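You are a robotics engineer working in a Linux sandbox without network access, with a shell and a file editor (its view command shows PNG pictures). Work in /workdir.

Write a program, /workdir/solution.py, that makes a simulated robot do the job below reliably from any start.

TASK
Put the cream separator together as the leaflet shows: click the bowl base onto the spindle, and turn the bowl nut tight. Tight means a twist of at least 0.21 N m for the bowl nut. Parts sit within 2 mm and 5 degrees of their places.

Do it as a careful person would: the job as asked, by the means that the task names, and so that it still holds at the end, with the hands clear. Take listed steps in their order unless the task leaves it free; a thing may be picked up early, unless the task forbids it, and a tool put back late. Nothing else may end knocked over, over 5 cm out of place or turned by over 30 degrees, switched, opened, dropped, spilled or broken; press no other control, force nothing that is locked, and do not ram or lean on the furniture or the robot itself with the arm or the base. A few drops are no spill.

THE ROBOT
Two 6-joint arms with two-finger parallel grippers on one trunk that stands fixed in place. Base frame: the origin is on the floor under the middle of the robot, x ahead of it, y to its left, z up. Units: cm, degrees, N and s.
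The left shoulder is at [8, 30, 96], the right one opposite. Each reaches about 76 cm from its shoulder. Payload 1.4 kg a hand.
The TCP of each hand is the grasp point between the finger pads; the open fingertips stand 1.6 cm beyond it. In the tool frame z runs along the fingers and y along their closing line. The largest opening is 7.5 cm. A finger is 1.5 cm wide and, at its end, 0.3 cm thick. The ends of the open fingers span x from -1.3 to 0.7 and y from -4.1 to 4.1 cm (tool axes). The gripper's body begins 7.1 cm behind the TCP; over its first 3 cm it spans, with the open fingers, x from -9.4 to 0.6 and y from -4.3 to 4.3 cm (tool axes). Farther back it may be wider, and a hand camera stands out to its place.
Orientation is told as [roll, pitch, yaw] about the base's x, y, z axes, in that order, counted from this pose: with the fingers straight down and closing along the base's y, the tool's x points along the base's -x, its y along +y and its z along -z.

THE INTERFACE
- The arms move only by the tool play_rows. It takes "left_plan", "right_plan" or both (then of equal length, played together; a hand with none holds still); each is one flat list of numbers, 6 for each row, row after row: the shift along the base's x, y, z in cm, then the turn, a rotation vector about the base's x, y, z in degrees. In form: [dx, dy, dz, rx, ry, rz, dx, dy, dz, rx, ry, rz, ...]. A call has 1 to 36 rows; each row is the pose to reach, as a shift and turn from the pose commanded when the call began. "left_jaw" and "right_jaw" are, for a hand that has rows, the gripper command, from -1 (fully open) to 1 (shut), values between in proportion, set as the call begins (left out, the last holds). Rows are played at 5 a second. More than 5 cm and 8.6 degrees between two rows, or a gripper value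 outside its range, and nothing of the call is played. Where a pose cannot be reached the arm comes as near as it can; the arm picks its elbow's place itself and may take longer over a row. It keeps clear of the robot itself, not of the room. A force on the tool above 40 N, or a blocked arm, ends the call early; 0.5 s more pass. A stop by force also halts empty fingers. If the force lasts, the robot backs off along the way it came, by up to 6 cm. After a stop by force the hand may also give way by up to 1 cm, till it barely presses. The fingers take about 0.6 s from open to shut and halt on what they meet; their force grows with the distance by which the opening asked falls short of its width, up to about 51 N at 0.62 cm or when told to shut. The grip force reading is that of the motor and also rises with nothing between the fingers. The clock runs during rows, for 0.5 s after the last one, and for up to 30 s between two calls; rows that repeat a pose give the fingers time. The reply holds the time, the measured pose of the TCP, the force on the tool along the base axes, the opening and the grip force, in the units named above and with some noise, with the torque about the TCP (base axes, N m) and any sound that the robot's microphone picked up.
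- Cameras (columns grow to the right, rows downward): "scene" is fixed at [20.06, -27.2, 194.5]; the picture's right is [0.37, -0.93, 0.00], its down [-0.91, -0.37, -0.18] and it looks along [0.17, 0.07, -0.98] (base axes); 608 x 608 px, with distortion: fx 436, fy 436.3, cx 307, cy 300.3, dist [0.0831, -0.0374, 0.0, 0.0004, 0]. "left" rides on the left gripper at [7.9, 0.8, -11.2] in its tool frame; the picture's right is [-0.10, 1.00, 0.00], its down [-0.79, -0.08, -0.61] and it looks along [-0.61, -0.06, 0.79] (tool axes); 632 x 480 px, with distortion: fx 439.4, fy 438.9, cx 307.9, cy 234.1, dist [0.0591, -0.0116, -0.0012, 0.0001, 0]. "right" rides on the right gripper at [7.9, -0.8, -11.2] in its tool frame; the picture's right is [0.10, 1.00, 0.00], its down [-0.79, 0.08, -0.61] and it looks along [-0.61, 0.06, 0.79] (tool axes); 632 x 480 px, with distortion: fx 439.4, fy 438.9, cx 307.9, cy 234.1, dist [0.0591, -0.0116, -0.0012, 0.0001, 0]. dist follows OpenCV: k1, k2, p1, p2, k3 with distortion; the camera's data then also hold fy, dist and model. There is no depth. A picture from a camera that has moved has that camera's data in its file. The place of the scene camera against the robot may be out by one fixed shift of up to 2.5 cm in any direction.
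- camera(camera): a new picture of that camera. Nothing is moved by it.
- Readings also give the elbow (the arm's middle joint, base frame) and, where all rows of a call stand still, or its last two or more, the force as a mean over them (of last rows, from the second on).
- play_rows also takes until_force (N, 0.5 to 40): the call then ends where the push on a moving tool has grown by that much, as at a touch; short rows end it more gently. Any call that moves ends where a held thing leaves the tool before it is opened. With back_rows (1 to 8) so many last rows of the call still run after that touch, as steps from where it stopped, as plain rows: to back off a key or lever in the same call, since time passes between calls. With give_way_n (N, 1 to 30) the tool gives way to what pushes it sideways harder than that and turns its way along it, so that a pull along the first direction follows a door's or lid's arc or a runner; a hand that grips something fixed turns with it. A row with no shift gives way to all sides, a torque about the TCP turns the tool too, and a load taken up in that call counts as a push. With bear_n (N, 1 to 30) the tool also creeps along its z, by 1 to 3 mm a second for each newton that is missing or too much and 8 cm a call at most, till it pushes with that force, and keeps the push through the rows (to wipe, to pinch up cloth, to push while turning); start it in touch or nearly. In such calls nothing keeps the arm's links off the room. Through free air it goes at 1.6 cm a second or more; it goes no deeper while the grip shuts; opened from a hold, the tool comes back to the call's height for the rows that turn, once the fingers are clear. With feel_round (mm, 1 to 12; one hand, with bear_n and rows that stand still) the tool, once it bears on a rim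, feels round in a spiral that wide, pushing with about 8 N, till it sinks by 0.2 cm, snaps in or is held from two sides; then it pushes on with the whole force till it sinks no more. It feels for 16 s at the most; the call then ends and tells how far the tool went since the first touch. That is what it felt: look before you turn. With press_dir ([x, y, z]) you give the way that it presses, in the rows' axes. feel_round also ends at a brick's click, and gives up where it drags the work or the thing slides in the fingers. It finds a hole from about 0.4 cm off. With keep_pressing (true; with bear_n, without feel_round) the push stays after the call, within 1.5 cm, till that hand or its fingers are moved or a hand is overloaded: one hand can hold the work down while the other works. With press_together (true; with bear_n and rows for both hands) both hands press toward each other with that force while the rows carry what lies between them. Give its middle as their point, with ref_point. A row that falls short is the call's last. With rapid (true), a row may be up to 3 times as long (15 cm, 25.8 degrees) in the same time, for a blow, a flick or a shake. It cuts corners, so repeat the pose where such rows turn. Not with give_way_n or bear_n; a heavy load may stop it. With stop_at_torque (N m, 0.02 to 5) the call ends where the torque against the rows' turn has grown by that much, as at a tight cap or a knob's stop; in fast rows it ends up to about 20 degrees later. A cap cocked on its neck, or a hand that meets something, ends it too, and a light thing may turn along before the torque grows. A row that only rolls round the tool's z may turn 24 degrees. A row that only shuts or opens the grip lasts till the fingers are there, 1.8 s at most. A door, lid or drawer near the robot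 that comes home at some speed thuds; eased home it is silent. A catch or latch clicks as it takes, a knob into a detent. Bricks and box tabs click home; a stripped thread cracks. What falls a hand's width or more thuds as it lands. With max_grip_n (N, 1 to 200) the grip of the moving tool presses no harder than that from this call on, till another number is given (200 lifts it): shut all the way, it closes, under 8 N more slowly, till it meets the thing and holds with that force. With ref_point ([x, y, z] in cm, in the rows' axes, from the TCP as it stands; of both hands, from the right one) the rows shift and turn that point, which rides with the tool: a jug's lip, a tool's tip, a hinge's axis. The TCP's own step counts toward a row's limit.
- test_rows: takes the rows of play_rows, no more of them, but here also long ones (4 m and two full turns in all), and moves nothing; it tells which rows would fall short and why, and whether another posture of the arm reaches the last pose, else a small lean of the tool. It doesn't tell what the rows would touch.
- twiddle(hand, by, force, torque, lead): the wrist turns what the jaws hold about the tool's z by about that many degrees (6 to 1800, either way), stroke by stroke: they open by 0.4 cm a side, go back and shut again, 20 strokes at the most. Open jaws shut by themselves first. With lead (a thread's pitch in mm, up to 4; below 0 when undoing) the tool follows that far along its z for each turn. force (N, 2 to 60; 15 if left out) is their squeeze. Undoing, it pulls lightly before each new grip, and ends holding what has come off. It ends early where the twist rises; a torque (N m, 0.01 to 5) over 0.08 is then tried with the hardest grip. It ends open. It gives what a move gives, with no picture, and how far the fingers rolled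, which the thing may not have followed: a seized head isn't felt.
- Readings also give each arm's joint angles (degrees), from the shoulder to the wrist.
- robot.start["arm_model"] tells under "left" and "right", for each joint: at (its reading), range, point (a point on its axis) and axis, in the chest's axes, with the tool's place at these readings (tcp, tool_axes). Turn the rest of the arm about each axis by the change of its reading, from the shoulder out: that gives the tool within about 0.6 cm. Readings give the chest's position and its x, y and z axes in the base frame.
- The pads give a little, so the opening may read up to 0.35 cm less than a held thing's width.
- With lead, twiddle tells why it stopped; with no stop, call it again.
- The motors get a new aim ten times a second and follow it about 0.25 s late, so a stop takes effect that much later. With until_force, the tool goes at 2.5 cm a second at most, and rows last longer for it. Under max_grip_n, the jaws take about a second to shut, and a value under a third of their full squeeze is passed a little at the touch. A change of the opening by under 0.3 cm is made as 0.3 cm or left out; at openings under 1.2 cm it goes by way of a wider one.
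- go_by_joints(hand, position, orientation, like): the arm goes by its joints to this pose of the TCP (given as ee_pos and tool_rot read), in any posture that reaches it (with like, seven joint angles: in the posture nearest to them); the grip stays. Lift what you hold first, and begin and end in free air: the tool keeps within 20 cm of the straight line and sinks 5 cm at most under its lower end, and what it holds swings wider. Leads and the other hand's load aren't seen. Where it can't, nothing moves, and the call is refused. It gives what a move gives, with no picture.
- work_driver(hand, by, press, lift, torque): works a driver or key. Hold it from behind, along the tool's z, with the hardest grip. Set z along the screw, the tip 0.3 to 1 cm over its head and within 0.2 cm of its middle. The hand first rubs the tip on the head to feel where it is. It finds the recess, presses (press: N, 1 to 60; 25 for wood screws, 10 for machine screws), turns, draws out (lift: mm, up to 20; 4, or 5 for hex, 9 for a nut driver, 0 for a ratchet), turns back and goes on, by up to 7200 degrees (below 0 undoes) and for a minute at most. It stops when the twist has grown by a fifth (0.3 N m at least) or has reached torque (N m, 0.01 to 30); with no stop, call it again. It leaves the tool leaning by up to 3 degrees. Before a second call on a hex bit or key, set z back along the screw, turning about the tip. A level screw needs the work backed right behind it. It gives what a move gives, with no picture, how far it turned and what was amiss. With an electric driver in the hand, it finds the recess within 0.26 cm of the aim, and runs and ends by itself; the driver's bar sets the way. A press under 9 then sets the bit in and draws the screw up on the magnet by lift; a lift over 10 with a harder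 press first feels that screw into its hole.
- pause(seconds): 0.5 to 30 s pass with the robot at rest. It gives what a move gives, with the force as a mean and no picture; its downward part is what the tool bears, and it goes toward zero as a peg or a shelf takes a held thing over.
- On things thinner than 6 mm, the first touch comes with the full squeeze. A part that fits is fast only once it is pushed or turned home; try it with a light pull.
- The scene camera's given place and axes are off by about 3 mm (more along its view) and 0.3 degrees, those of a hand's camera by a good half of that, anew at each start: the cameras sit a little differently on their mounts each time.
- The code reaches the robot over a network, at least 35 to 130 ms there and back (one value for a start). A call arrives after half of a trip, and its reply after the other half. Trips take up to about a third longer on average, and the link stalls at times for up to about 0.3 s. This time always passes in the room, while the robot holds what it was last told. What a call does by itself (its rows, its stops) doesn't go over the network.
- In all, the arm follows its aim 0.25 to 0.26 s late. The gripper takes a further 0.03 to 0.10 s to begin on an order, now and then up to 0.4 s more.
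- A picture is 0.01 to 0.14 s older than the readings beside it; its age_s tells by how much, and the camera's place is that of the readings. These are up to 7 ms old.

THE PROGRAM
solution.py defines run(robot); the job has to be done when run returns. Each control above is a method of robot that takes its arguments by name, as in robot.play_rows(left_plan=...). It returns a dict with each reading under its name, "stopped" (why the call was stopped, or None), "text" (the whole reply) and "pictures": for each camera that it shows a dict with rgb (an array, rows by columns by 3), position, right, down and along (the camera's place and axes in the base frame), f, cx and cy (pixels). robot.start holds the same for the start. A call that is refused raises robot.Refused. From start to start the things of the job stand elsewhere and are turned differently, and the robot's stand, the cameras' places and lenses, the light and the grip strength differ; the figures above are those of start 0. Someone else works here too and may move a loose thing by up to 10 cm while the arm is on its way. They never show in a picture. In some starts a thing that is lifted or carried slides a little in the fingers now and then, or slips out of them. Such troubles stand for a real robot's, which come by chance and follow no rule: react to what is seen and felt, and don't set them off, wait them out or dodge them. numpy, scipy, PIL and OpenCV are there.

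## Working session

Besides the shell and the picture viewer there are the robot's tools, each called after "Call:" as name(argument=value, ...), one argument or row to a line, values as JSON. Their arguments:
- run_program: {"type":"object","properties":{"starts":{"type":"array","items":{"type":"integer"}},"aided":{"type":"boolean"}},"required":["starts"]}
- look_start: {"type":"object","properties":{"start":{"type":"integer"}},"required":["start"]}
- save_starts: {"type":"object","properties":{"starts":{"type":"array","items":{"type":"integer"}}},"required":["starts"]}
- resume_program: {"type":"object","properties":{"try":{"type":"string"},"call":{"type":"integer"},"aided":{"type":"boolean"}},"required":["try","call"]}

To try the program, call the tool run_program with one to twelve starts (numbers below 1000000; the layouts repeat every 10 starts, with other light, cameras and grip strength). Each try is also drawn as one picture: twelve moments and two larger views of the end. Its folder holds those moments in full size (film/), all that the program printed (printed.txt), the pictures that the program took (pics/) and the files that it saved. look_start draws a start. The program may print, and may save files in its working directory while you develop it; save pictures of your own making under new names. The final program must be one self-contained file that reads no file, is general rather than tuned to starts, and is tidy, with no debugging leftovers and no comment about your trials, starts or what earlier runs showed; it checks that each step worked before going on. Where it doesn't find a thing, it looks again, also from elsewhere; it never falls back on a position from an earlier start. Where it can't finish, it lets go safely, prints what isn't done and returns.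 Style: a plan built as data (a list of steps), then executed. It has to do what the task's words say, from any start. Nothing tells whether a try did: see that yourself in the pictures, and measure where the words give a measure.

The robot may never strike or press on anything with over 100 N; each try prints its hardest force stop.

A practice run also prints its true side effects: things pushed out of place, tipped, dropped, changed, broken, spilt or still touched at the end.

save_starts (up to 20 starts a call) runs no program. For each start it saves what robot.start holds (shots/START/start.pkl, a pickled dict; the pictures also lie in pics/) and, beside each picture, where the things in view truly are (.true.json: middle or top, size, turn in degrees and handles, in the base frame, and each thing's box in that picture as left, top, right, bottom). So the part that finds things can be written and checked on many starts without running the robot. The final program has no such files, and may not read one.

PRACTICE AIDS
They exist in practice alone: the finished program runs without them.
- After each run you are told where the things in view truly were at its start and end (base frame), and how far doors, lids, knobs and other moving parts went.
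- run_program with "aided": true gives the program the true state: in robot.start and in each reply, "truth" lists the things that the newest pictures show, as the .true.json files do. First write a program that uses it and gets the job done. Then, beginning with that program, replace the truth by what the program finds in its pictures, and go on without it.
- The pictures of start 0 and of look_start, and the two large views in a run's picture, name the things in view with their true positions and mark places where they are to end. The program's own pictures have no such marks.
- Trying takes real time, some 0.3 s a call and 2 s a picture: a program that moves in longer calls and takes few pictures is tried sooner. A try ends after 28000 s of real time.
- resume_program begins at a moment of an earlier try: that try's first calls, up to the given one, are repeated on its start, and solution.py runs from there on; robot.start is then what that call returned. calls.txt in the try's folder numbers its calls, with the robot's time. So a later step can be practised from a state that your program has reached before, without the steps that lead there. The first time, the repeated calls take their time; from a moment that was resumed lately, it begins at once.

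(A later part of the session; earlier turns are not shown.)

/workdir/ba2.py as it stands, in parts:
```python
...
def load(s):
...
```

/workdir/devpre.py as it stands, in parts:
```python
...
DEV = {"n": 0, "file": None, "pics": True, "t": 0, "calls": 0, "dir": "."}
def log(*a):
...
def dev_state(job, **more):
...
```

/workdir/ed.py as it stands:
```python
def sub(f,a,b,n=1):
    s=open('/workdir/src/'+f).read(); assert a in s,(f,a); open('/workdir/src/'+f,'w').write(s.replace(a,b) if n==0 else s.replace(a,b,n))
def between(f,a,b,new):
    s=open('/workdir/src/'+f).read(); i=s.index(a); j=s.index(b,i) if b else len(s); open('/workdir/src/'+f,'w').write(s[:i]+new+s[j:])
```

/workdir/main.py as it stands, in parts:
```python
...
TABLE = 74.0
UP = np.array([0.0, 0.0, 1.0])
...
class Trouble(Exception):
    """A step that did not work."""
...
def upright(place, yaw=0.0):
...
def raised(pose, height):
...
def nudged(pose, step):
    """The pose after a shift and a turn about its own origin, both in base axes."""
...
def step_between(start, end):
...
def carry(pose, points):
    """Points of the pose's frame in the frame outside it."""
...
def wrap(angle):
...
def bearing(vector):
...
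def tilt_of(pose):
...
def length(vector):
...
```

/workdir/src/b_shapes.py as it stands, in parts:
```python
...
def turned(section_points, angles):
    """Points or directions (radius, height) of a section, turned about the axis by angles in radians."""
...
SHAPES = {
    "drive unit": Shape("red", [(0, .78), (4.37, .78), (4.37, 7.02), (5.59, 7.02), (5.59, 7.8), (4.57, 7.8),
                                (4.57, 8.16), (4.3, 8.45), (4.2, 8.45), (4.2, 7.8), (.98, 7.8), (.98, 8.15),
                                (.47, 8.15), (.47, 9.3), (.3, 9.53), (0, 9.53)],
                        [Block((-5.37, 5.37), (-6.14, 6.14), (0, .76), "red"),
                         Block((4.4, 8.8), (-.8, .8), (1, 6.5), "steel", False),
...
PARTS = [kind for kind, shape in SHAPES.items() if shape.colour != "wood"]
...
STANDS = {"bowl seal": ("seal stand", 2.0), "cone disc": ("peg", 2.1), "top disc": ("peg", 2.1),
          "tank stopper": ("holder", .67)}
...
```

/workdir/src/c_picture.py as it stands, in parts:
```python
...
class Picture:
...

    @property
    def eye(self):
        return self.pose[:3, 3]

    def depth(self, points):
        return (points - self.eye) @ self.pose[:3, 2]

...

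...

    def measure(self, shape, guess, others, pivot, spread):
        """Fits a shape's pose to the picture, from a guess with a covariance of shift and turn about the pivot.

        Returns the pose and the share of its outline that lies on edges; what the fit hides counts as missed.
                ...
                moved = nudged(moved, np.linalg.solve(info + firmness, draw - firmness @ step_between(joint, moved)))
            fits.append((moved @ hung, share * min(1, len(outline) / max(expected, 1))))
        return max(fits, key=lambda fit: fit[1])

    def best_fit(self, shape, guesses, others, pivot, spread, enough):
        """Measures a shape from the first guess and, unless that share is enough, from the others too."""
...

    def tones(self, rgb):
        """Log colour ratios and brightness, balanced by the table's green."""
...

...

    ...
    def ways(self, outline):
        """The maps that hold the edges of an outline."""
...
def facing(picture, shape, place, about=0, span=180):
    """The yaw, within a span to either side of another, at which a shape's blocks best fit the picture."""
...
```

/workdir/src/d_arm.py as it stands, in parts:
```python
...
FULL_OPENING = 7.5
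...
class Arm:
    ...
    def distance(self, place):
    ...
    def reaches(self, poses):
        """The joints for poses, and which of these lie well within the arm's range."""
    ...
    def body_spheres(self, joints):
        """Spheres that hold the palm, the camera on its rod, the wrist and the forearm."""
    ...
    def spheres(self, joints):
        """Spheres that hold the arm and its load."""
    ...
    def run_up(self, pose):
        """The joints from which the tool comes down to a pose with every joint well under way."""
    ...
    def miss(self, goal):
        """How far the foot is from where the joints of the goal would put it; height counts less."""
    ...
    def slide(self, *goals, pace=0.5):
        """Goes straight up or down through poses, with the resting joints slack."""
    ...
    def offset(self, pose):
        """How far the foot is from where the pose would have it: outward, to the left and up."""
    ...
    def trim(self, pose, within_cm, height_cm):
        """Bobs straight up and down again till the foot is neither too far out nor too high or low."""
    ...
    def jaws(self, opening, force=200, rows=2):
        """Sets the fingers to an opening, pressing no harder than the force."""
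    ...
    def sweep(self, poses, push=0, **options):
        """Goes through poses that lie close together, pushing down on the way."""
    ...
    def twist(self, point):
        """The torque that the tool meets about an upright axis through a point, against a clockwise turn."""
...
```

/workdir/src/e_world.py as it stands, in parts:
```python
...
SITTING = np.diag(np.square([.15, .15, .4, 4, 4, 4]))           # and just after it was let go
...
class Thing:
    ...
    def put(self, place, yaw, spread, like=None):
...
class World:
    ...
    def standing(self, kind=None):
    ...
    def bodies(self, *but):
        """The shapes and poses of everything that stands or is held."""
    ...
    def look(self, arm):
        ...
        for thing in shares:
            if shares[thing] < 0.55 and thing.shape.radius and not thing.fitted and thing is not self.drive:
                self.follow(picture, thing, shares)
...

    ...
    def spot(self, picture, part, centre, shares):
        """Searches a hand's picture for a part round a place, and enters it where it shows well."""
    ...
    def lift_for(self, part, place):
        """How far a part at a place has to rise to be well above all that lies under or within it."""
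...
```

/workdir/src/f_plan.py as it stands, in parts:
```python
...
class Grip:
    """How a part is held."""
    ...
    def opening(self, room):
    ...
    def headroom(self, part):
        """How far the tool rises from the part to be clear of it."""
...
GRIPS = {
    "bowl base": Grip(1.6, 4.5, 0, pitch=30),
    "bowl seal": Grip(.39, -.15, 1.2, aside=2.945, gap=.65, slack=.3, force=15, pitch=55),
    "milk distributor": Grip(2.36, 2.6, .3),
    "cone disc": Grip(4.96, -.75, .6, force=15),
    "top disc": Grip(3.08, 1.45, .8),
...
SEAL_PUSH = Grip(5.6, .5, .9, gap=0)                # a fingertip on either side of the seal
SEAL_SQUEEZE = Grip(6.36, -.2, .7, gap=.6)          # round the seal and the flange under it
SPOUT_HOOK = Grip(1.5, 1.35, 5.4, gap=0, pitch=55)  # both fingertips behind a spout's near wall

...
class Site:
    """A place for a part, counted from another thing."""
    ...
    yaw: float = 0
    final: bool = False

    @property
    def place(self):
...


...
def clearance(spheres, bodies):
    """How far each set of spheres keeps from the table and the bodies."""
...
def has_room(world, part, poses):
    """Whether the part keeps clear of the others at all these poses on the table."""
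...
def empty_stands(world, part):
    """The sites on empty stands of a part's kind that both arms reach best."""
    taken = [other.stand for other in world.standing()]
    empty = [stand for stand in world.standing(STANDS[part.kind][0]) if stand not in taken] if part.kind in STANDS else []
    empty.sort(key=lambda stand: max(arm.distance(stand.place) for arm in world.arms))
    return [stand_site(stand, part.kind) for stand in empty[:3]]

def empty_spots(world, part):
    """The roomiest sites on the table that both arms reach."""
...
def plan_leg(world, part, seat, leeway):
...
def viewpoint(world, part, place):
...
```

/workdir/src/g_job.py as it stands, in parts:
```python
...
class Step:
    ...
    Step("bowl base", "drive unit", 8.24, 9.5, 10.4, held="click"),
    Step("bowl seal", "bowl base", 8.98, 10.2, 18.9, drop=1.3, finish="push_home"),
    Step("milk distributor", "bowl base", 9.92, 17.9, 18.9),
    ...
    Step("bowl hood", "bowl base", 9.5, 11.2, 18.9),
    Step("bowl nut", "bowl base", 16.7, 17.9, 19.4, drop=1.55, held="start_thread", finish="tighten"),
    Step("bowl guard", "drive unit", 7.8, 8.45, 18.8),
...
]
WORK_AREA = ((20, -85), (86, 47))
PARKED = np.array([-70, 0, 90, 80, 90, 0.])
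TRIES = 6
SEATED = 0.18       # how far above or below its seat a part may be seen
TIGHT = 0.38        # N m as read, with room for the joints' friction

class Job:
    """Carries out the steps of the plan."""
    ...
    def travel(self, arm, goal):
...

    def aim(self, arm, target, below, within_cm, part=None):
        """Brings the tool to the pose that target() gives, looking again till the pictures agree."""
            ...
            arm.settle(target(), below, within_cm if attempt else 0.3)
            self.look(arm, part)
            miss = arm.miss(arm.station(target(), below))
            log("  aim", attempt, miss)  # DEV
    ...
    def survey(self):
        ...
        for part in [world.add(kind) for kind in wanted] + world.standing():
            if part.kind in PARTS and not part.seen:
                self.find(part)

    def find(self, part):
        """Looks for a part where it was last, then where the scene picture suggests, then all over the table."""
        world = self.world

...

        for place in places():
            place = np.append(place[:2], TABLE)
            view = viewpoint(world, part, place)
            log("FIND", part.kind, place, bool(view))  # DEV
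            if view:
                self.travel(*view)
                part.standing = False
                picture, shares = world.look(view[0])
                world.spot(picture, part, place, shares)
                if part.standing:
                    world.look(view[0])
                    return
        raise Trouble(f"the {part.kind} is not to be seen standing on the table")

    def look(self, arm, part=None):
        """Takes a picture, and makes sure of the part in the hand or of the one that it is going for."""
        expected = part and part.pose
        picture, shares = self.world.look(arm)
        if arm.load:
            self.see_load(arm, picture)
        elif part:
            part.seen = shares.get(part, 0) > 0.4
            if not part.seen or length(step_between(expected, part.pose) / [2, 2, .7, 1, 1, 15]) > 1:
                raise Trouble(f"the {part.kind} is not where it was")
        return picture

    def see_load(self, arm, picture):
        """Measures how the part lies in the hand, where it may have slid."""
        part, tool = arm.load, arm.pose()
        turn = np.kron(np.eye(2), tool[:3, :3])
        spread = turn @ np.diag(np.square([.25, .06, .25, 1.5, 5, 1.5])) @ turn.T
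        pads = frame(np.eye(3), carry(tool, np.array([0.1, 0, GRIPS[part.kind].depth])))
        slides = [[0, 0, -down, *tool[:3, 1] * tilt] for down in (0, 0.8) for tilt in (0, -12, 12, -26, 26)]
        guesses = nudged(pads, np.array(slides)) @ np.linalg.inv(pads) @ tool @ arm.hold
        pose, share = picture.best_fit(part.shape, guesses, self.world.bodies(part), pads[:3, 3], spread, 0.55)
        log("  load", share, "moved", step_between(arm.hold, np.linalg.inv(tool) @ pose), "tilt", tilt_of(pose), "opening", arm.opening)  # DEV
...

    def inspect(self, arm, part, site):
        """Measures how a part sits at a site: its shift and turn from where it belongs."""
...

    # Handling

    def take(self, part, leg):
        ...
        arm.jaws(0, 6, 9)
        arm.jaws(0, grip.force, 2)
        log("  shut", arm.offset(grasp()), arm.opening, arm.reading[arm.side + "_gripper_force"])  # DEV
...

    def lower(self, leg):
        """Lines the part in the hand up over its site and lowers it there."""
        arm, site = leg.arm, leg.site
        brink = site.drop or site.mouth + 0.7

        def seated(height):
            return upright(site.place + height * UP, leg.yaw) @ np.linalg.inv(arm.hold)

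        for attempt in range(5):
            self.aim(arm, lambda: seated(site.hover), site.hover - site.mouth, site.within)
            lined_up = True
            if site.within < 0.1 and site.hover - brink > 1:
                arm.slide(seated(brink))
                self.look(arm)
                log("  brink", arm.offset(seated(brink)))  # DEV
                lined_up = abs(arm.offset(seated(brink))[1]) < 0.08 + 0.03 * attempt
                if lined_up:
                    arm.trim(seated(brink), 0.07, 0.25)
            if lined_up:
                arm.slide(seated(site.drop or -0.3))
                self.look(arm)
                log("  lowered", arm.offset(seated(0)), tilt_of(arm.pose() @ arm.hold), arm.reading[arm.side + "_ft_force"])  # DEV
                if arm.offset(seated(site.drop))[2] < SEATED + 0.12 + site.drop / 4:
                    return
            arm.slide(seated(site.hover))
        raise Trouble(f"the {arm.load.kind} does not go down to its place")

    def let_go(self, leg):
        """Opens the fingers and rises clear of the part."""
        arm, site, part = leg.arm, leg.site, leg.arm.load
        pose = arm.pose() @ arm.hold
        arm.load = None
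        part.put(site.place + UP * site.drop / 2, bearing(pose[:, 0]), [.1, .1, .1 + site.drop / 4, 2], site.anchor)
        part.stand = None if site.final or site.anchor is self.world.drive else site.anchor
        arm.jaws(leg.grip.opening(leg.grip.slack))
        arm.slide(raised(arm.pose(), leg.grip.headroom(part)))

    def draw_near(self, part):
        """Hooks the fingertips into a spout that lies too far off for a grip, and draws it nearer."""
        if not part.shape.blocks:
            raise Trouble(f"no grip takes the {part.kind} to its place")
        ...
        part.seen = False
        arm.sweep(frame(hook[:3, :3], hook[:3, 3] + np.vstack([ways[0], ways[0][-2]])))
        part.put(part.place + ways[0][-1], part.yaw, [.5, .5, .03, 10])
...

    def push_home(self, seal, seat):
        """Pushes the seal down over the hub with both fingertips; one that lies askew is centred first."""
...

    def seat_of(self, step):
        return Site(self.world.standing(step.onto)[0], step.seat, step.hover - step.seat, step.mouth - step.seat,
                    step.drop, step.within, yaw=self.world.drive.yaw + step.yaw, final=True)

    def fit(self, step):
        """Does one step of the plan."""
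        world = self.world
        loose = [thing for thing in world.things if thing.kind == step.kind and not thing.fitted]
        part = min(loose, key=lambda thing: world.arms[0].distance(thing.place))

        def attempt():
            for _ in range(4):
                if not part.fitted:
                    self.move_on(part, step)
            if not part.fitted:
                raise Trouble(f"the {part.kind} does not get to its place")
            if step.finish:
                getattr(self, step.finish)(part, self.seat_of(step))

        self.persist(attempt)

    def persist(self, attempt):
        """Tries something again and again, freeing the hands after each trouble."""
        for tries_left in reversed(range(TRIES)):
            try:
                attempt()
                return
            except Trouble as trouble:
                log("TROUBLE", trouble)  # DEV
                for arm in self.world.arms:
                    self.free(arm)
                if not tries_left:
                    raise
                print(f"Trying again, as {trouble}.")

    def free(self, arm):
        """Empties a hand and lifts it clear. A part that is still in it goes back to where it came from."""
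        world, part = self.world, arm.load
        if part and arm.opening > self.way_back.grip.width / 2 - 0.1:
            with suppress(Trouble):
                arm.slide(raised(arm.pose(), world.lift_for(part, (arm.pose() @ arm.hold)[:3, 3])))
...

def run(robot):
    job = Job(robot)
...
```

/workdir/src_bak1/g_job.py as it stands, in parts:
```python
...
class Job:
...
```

```bash
cd /workdir; python3 - <<'E'
from ed import *
sub('e_world.py','and thing is not self.drive:','and thing.kind != "drive unit":')
sub('c_picture.py','''    def measure(self, shape, guess, others, pivot, spread):
        """Fits a shape's pose to the picture, from a guess with a covariance of shift and turn about the pivot.
''','''    def measure(self, shape, guess, others, pivot, spread, floor=-math.inf):
        """Fits a shape's pose above a floor, from a guess with a covariance of shift and turn about the pivot.
''')
sub('c_picture.py','''            fits.append((moved @ hung, share * min(1, len(outline) / max(expected, 1))))
''','''            pose = moved @ hung
            fits.append((pose, share * min(1, len(outline) / max(expected, 1)) * (pose[2, 3] > floor)))
''')
between('c_picture.py','    def best_fit(','    def tones(','''    def best_fit(self, shape, guesses, enough, *terms):
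        """Measures a shape from the first guess and, unless that share is enough, from the others too."""
        fits = [self.measure(shape, guesses[0], *terms)]
        if fits[0][1] < enough:
            fits += [self.measure(shape, guess, *terms) for guess in guesses[1:]]
        return max(fits, key=lambda fit: fit[1] + 0.04 * (fit is fits[0]))

''')
sub('f_plan.py','''    empty = [stand for stand in world.standing(STANDS[part.kind][0]) if stand not in taken] if part.kind in STANDS else []
''','''    stands = world.standing(STANDS[part.kind][0]) if part.kind in STANDS else []
    empty = [stand for stand in stands if stand.seen and stand not in taken]
''')
sub('f_plan.py','''SPOUT_HOOK = ''','''STOPPER_PUSH = Grip(.6, 8.1, 1.1, gap=0, pitch=50)  # both fingertips on its knob
SPOUT_HOOK = ''')
G='g_job.py'
between(G,'    Step("bowl nut"','WORK_AREA','''    Step("bowl nut", "bowl base", 16.72, 17.95, 19.4, drop=1.1, held="start_thread", finish="tighten"),
    Step("bowl guard", "drive unit", 7.83, 8.45, 18.8),
    Step("skim spout", "bowl guard", 12.83, 13.3, 18.8, yaw=120),
    Step("cream spout", "skim spout", 14.83, 16.15, 18.8, yaw=-120),
    Step("float chamber", "cream spout", 16.75, 17.25, 18.8),
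    Step("milk float", "float chamber", 18.73, 21.25, 22.1),
    Step("milk tank", "float chamber", 20.68, 21.25, 22.4),
    Step("tank stopper", "milk tank", 21.62, 23.2, 24.2, drop=.9, held="press_in", finish="push_stopper"),
]
''')
sub(G,'drop=1.3, finish="push_home"','drop=1.3, finish="push_seal"')
between(G,'SEATED = ','class Job','''SEATED = np.array([.2, .2, 3, 3])   # how far aside, high, leaning and turned a part may be seen on its seat
TIGHT = 0.25                        # N m


''')
sub(G,'def aim(self, arm, target, below, within_cm, part=None):','def aim(self, arm, target, below, within_cm, thing=None):')
sub(G,'''            self.look(arm, part)
            miss''','''            self.look(arm, thing)
            miss''')
sub(G,'''            if part.kind in PARTS and not part.seen:
                self.find(part)
''','''            if part.kind in PARTS and not part.seen:
                with suppress(Trouble):
                    self.find(part)
        if not world.drive.standing:
            raise Trouble("the drive unit is not to be seen")
''')
between(G,'''        for place in places():
''','    def see_load','''        for place in places():
            for _ in range(3):
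                view = viewpoint(world, part, np.append(place[:2], TABLE))
                log("FIND", part.kind, place, bool(view))  # DEV
                if not view:
                    break
                self.travel(*view)
                part.standing = False
                picture, shares = world.look(view[0])
                world.spot(picture, part, place, shares)
                if not part.standing:
                    break
                world.look(view[0])
                if length((part.place - place)[:2]) < 3:
                    return
                place = part.place
        raise Trouble(f"the {part.kind} is not to be seen standing on the table")

    def look(self, arm, thing=None):
        """Takes a picture, and makes sure of the part in the hand and of the thing that the hand is going for."""
        expected = thing and thing.pose
        picture, shares = self.world.look(arm)
        if arm.load:
            self.see_load(arm, picture)
        if thing:
            moved = length(step_between(expected, thing.pose) / [2, 2, .7, 1, 1, 15]) > 1
            thing.seen = shares.get(thing, 0) > 0.38 and not moved
            if not thing.seen:
                raise Trouble(f"the {thing.kind} is not where it was")
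        return picture

''')
sub(G,'picture.best_fit(part.shape, guesses, self.world.bodies(part), pads[:3, 3], spread, 0.55)','picture.best_fit(part.shape, guesses, 0.55, self.world.bodies(part), pads[:3, 3], spread)')
between(G,'    def inspect(','    # Handling','''    def inspect(self, arm, part, seat):
        """Measures how a part sits on its seat: its shift and turn from there. Returns whether it was seen.

        Without an arm, or if that one does not see the part, it is looked at from a step back.
        """
        world, spouted = self.world, bool(part.shape.blocks)
        for attempt in range(3):
            if arm is None or spouted or attempt:
                view = viewpoint(world, part, carry(part.pose, np.array([6 * spouted, 0, 1 + 2 * attempt])))
                if not view:
                    continue
                self.travel(*view)
                arm = view[0]
            picture = self.look(arm)
            yaw = facing(picture, part.shape, part.place, part.yaw, 30) if spouted else part.yaw
            guesses = [upright(part.place, yaw)] + [
                nudged(upright(seat.place, yaw), np.array([0, 0, height, *lean, 0]))
                for height in (0, .5, 1, seat.mouth) for lean in ((0, 0), (8, 0), (-8, 0), (0, 8), (0, -8))]
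            pose, share = picture.best_fit(part.shape, guesses, 0.55, world.bodies(part), part.place, SITTING,
                                           seat.place[2] - 0.3)
            part.miss = step_between(upright(seat.place, seat.yaw if spouted else yaw), pose)
            log("  left", part.place - seat.place, share, part.miss); dev_truth(world, part, pose)  # DEV
            if share > 0.5 - 0.05 * attempt:
                return True
        return False

''')
sub(G,'arm.jaws(0, grip.force, 2)','arm.jaws(0, grip.force, 4)')
between(G,'    def lower(','    def draw_near','''    def lower(self, leg):
        """Lines the part in the hand up over its site and lowers it there."""
        arm, site = leg.arm, leg.site
        brink = site.drop if site.drop > site.mouth else site.mouth + 0.7

        def lined_up(slack):
            if site.within >= 0.1 or site.hover - brink < 1:
                return True
            arm.slide(leg.tool(brink))
            self.look(arm)
            log("  brink", arm.offset(leg.tool(brink))); dev_truth(self.world, arm.load, arm.pose() @ arm.hold)  # DEV
            if abs(arm.offset(leg.tool(brink))[1]) > slack:
                return False
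            arm.trim(leg.tool(brink), 0.07, 0.25)
            return True

        def landed():
            arm.slide(leg.tool(site.drop or -0.1))
            self.look(arm)
            log("  lowered", arm.offset(leg.tool(0)), tilt_of(arm.pose() @ arm.hold), arm.reading[arm.side + "_ft_force"]); dev_truth(self.world, arm.load, arm.pose() @ arm.hold)  # DEV
            return arm.offset(leg.tool(site.drop))[2] < 0.3 + site.drop / 8

        for attempt in range(5):
            self.aim(arm, lambda: leg.tool(site.hover), site.hover - site.mouth, site.within, site.stand)
            dev_truth(self.world, arm.load, arm.pose() @ arm.hold)  # DEV
            if lined_up(0.08 + 0.03 * attempt):
                if landed():
                    return
                self.circle(leg)
                if landed():
                    return
            arm.slide(leg.tool(site.hover))
        raise Trouble(f"the {arm.load.kind} does not go down to its place")

    def circle(self, leg):
        """Moves a part that has caught on a rim round in a spiral, under a light push, for it to drop in."""
        height, turns = leg.arm.offset(leg.tool(0))[2] - 0.1, np.linspace(0, 3, 28)
        spiral = turned([1, 0], math.pi * (1 + 2 * turns))[:, :2] * (0.15 + 0.08 * turns)[:, None]
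        leg.arm.sweep(np.array([leg.tool(height, *shift) for shift in [*spiral, (0, 0)]]), 4)
        log("  circled", leg.arm.offset(leg.tool(0)))  # DEV

    def let_go(self, leg):
        """Opens the fingers and rises clear of the part."""
        arm, site, part = leg.arm, leg.site, leg.arm.load
        pose = arm.pose() @ arm.hold
        arm.load, part.stand = None, site.stand
        part.put(site.place, bearing(pose[:, 0]), [.1, .1, .06, 2], site.anchor)
        arm.jaws(leg.grip.opening(leg.grip.slack))
        arm.slide(raised(arm.pose(), leg.grip.headroom(part)))

''')
sub(G,"np.vstack([ways[0], ways[0][-2]])))","np.vstack([ways[0], ways[0][-2]])), 1.5)")
between(G,'    def push_home(','    def seat_of(','''    def push(self, part, seat, grip, height, force):
        """Pushes a part down with the fingertips. Returns whether it is then seen on its seat."""
        arm, tool = self.reach_for(part, seat, grip, height)
        arm.press(force)
        arm.slide(raised(tool, 2))
        part.put(seat.place, part.yaw, [.1, .1, .3, 2], seat.anchor)
        return self.inspect(arm, part, seat) and part.miss[2] < 0.16 and length(part.miss[3:5]) < 3

    def push_seal(self, seal, seat):
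        """Pushes the seal down over the hub; one that lies askew is centred first."""
        for force in (22, 29, 33):
            for swing in (-45, 45) if length(seal.miss[3:5]) > 5 or force > 22 else ():
                arm, tool = self.reach_for(seal, seat, replace(SEAL_SQUEEZE, swing=swing), 0)
                arm.jaws(0, 6, 9)
                log("  squeezed", arm.opening)  # DEV
                arm.jaws(FULL_OPENING)
                arm.slide(raised(tool, 3))
            if self.push(seal, seat, SEAL_PUSH, 0.2, force):
                return
        raise Trouble("the bowl seal does not go home")

    def press_in(self, leg):
        """Presses the stopper into its socket."""
        arm = leg.arm
        arm.slide(leg.tool(0))
        for force in (15, 23, 30):
            arm.press(force)
            self.look(arm)
            log("  press", force, arm.offset(leg.tool(0)), tilt_of(arm.pose() @ arm.hold), arm.reading[arm.side + "_ft_force"]); dev_truth(self.world, arm.load, arm.pose() @ arm.hold)  # DEV

    def push_stopper(self, stopper, seat):
        """Pushes the stopper down by its knob if it still stands high."""
        if stopper.miss[2] > -0.16 and not any(
                self.push(stopper, seat, STOPPER_PUSH, stopper.miss[2] - 0.4, force) for force in (28, 33)):
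            raise Trouble("the tank stopper does not go home")

    def start_thread(self, leg):
        """Gives the nut a first turn under a push, and makes sure that it is on its thread."""
        arm = leg.arm
        for _ in range(3):
            poses = np.array([replace(leg, yaw=leg.yaw - turn).tool(0.85) for turn in range(0, 51, 5)])
            with suppress(Stopped):
                arm.sweep(poses[np.cumprod(arm.reaches(poses)[1]) > 0], 6, stop_at_torque=TIGHT)
            self.look(arm)
            log("  started", arm.offset(leg.tool(0)), tilt_of(arm.pose() @ arm.hold)); dev_truth(self.world, arm.load, arm.pose() @ arm.hold)  # DEV
            if arm.offset(leg.tool(0))[2] < leg.site.mouth - 0.12:
                return
            arm.slide(raised(arm.pose(), 2))
            self.lower(leg)
        raise Trouble("the bowl nut does not go onto its thread")

    def tighten(self, nut, seat):
        """Turns the nut down stroke by stroke, then on with a hard grip till its twist has been felt twice."""
        world, grip, height = self.world, GRIPS[nut.kind], nut.miss[2]
        arm, tool = self.reach_for(nut, seat, grip, height)
        azimuth, pitch = arm.azimuth(seat.place), 180 - tilt_of(tool)

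        def stroke(swings):
            return np.array([grip.tool(seat.place + height * UP, azimuth + swing, pitch) for swing in swings])

        swings = np.linspace(-56, 56, 17)
        joints, reached = arm.reaches(stroke(swings))
        swings = swings[reached & (clearance(arm.body_spheres(joints), world.bodies()) > 1)]
        sink, felt = THREAD * np.ptp(swings) / 360, 0
        for count in range(int(height / sink) + 12):
            dev_state(self)  # DEV
            arm.jaws(grip.opening(grip.slack), rows=1)
            arm.sweep(stroke(swings[swings > wrap(bearing(arm.pose()[:, 2]) - azimuth) - 5]))
            arm.jaws(0, 38 if height < 0.12 else 12, 1)
            try:
                arm.sweep(stroke(swings[::-1]), 4 if height > 0.75 else 2, stop_at_torque=TIGHT)
                twisted = arm.twist(seat.place) > TIGHT + 0.08
            except Stopped as stop:
                twisted = "torque" in str(stop)
            log("  stroke", count, height, "swing", wrap(bearing(arm.pose()[:, 2]) - azimuth), "twist", twisted, arm.twist(seat.place), arm.opening, arm.reading[arm.side + "_gripper_force"], "up", arm.offset(stroke([0])[0])[2])  # DEV
            height = max(height - sink, 0)
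            if count % 4 == 3 or twisted:
                nut.put(seat.place + height * UP, nut.yaw, [.03, .03, .12, 2], seat.anchor)
                self.look(arm)
                height = nut.place[2] - seat.place[2]
                log("  nut", height); dev_truth(world, nut, nut.pose)  # DEV
                felt += twisted and height < 0.12
                if felt == 2:
                    break
        arm.jaws(grip.opening(grip.slack))
        arm.slide(raised(arm.pose(), grip.headroom(nut)))
        nut.miss[2] = height
        if felt < 2:
            raise Trouble("the bowl nut does not come tight")

    # The steps

    def move_on(self, part, step, patience):
        """Takes a part one leg further on its way to its seat."""
        world, seat = self.world, self.seat_of(step)
        if not (part.standing and part.seen):
            if length((part.place - seat.place)[:2]) < 3 and self.check(None, part, step, patience):
                return
            self.find(part)
        leg = plan_leg(world, part, seat, 15) or plan_leg(world, part, seat, 50)
        if leg is None:
            self.draw_near(part)
            return
        log("LEG", part.kind, leg.arm.side, leg.pitch, leg.side, "swing", wrap(part.yaw + leg.heading - leg.arm.azimuth(part.place)), wrap(leg.yaw + leg.heading - leg.arm.azimuth(leg.site.place)), "to", leg.site.place)  # DEV
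        self.take(part, leg)
        self.lower(leg)
        if leg.site is seat and step.held:
            getattr(self, step.held)(leg)
        self.let_go(leg)
        if leg.site is seat and not self.check(leg.arm, part, step, patience):
            raise Trouble(f"the {part.kind} is not to be seen where it was put")

    def check(self, arm, part, step, patience):
        """Looks whether a part is on its seat, or on its way there for the step's finish. Returns whether it was seen."""
        seat = self.seat_of(step)
        rest = 0.6 * step.drop * bool(step.finish)
        part.put(seat.place + rest * UP, part.yaw, [.1, .1, .06 + rest / 2, 2], seat.anchor)
        part.fitted = True
        part.fitted = part.seen = part.standing = self.inspect(arm, part, seat)
        faults = np.array([length(part.miss[:2]), part.miss[2], length(part.miss[3:5]), abs(part.miss[5])])
        if part.seen and (faults > ([.7, 1.6, 20, 20] if step.finish else SEATED * patience)).any():
            part.fitted = False
            part.put(seat.place + part.miss[:3], seat.yaw + part.miss[5], [.1, .1, .1, 2], seat.anchor)
            raise Trouble(f"the {part.kind} does not sit in its place")
        return part.seen

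''')
between(G,'    def seat_of(','def run(robot)','''    def seat_of(self, step):
        """A part's seat: between the middle of the part below it and the spindle's axis."""
        drive, below = self.world.drive, self.world.standing(step.onto)[0]
        return Site(below, step.seat, step.hover - step.seat, step.mouth - step.seat, step.drop, step.within,
                    (drive.place - below.place)[:2] / 2, drive.yaw + step.yaw)

    def fit(self, step):
        """Does one step of the plan. After a trouble it frees the hands and tries again."""
        world = self.world
        loose = [thing for thing in world.things if thing.kind == step.kind and not thing.fitted]
        part = min(loose, key=lambda thing: (not thing.standing, world.arms[0].distance(thing.place)))
        for attempt in range(TRIES):
            try:
                for _ in range(5):
                    if not part.fitted:
                        self.move_on(part, step, 1 + 0.2 * attempt)
                if not part.fitted:
                    raise Trouble(f"the {part.kind} does not get to its place")
                if step.finish:
                    getattr(self, step.finish)(part, self.seat_of(step))
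                return
            except (Trouble, ValueError) as trouble:
                log("TROUBLE", trouble, "" if isinstance(trouble, Trouble) else traceback.format_exc())  # DEV
                for arm in world.arms:
                    self.free(arm)
                if attempt == TRIES - 1:
                    raise Trouble(trouble) from trouble
                print(f"Trying again, as {trouble}.")

    def put_back(self, arm):
        """Sets the part in the hand down where it came from, or else on another free site."""
        world, part, back = self.world, arm.load, self.way_back
        others = [replace(back, site=site, yaw=arm.azimuth(site.place) - back.heading)
                  for site in empty_stands(world, part) or empty_spots(world, part)]
        for leg in [back] + [leg for leg in others if leg.site.stand or has_room(world, part, upright(leg.site.place, leg.yaw))]:
            if arm.opening < back.grip.width / 2 - 0.1:
                return
            with suppress(Trouble):
                arm.slide(raised(arm.pose(), world.lift_for(part, (arm.pose() @ arm.hold)[:3, 3])))
                self.lower(leg)
                self.let_go(leg)
                return
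        with suppress(Trouble):
            self.travel(arm, arm.run_up(back.tool(back.site.hover)))
            arm.slide(back.tool(back.site.drop))
            self.let_go(back)

    def free(self, arm):
        """Empties a hand and lifts it clear."""
        if arm.load:
            self.put_back(arm)
        if arm.load:
            arm.load.put((arm.pose() @ arm.hold)[:3, 3], arm.load.yaw, [3, 3, 3, 10])
            arm.load.standing, arm.load = False, None
        with suppress(Trouble):
            if clearance(arm.spheres(arm.joints[None]), self.world.bodies())[0] < 1.5:
                arm.jaws(arm.opening + 1)
                arm.slide(raised(arm.pose(), 5))


''')
sub(G,'TIGHT = 0.25                        # N m\n','TIGHT = 0.25                        # N m\nTHREAD = 0.15                       # the nut\'s way in one turn\n')
sub('f_plan.py','''    final: bool = False

''','''
    @property
    def stand(self):
        return None if self.anchor.kind in PARTS else self.anchor

''')
E
cat >> devpre.py <<'E'
def dev_truth(world, part, pose):
    T = DEV.get("truth") or {}
    if "drive unit" not in T: return
    axis = DEV["axis"]
    out = []
    for kind, p in [(part.kind, pose)] + [(t.kind, t.pose) for t in world.standing() if t.fitted and t is not part and t.kind in ("bowl guard", "skim spout", "cream spout", "float chamber", "milk float", "milk tank")][-6:]:
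        if kind in DEV["fresh"]:
            t = T[kind]; c = np.array(t["centre"], float); yaw = float(np.ravel(t.get("turn", t.get("yaw", 0)))[-1])
            c[:2] -= {"skim spout": 2.715, "cream spout": 2.065}.get(kind, 0) * np.array([math.cos(math.radians(yaw)), math.sin(math.radians(yaw))])
            e = carry(p, UP * SHAPES[kind].height / 2) - np.append(world.drive.place[:2], 0)
            out.append("%s est %s true %s%s" % (kind.split()[0 if "spout" in kind else -1], np.round(e, 2), np.round(c - axis, 2), " yaw %.1f/%.1f" % (bearing(p[:, 0]), yaw) if "spout" in kind else ""))
    if out: log("   TRUTH", " | ".join(out))
E
python3 - <<'E'
import pickle
st,out=pickle.load(open('/workdir/runs/010_start21/log.pkl','rb'))
for t in out[0][2]['truth'][:16]: print(t)
E
```

```text
{'name': 'bowl seal', 'centre': [42.1, -37.8, 76.2], 'size': [6.3, 6.3, 0.4], 'yaw': -77.0, 'tilt': 0, 'foot_top_z': [76.0, 76.4]}
{'name': 'milk distributor', 'centre': [40.1, -20.8, 76.7], 'size': [5.0, 5.0, 5.4], 'yaw': -85.0, 'tilt': 0, 'foot_top_z': [74.0, 79.4]}
{'name': 'cone disc', 'centre': [43.0, 26.0, 76.7], 'size': [5.0, 5.0, 1.3], 'yaw': -90.0, 'tilt': 0, 'foot_top_z': [76.1, 77.4]}
{'name': 'cone disc', 'centre': [43.0, 17.8, 76.7], 'size': [5.0, 5.0, 1.3], 'yaw': -90.0, 'tilt': 0, 'foot_top_z': [76.1, 77.4]}
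{'name': 'cone disc', 'centre': [43.1, 9.6, 76.7], 'size': [5.0, 5.0, 1.3], 'yaw': -90.0, 'tilt': 0, 'foot_top_z': [76.1, 77.4]}
{'name': 'cone disc', 'centre': [43.2, 1.4, 76.7], 'size': [5.0, 5.0, 1.3], 'yaw': -90.0, 'tilt': 0, 'foot_top_z': [76.1, 77.4]}
{'name': 'cone disc', 'centre': [51.2, 26.1, 76.7], 'size': [5.0, 5.0, 1.3], 'yaw': -90.0, 'tilt': 0, 'foot_top_z': [76.1, 77.4]}
{'name': 'cone disc', 'centre': [51.2, 17.9, 76.7], 'size': [5.0, 5.0, 1.3], 'yaw': -90.0, 'tilt': 0, 'foot_top_z': [76.1, 77.4]}
{'name': 'cone disc', 'centre': [51.3, 9.7, 76.7], 'size': [5.0, 5.0, 1.3], 'yaw': -90.0, 'tilt': 0, 'foot_top_z': [76.1, 77.4]}
{'name': 'top disc', 'centre': [51.4, 1.5, 77.6], 'size': [5.0, 5.0, 3.0], 'yaw': -90.0, 'tilt': 0, 'foot_top_z': [76.1, 79.1]}
{'name': 'bowl hood', 'centre': [40.1, -48.2, 77.6], 'size': [6.3, 6.3, 7.2], 'yaw': -91.0, 'tilt': 0, 'foot_top_z': [74.0, 81.2]}
{'name': 'bowl guard', 'centre': [54.6, -28.4, 76.7], 'size': [10.1, 10.1, 5.4], 'yaw': -85.0, 'tilt': 0, 'foot_top_z': [74.0, 79.4]}
{'name': 'skim spout', 'centre': [66.7, 3.8, 75.2], 'size': [16.4, 11.0, 2.5], 'yaw': 60.0, 'tilt': 0, 'foot_top_z': [74.0, 76.5]}
{'name': 'cream spout', 'centre': [74.5, -29.0, 75.2], 'size': [15.1, 11.0, 2.5], 'yaw': -62.0, 'tilt': 0, 'foot_top_z': [74.0, 76.5]}
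{'name': 'float chamber', 'centre': [54.6, -41.7, 76.2], 'size': [11.0, 11.0, 4.5], 'yaw': -90.0, 'tilt': 0, 'foot_top_z': [74.0, 78.5]}
{'name': 'milk float', 'centre': [60.0, -54.9, 75.0], 'size': [5.2, 5.2, 2.1], 'yaw': -101.0, 'tilt': 0, 'foot_top_z': [74.0, 76.1]}
```

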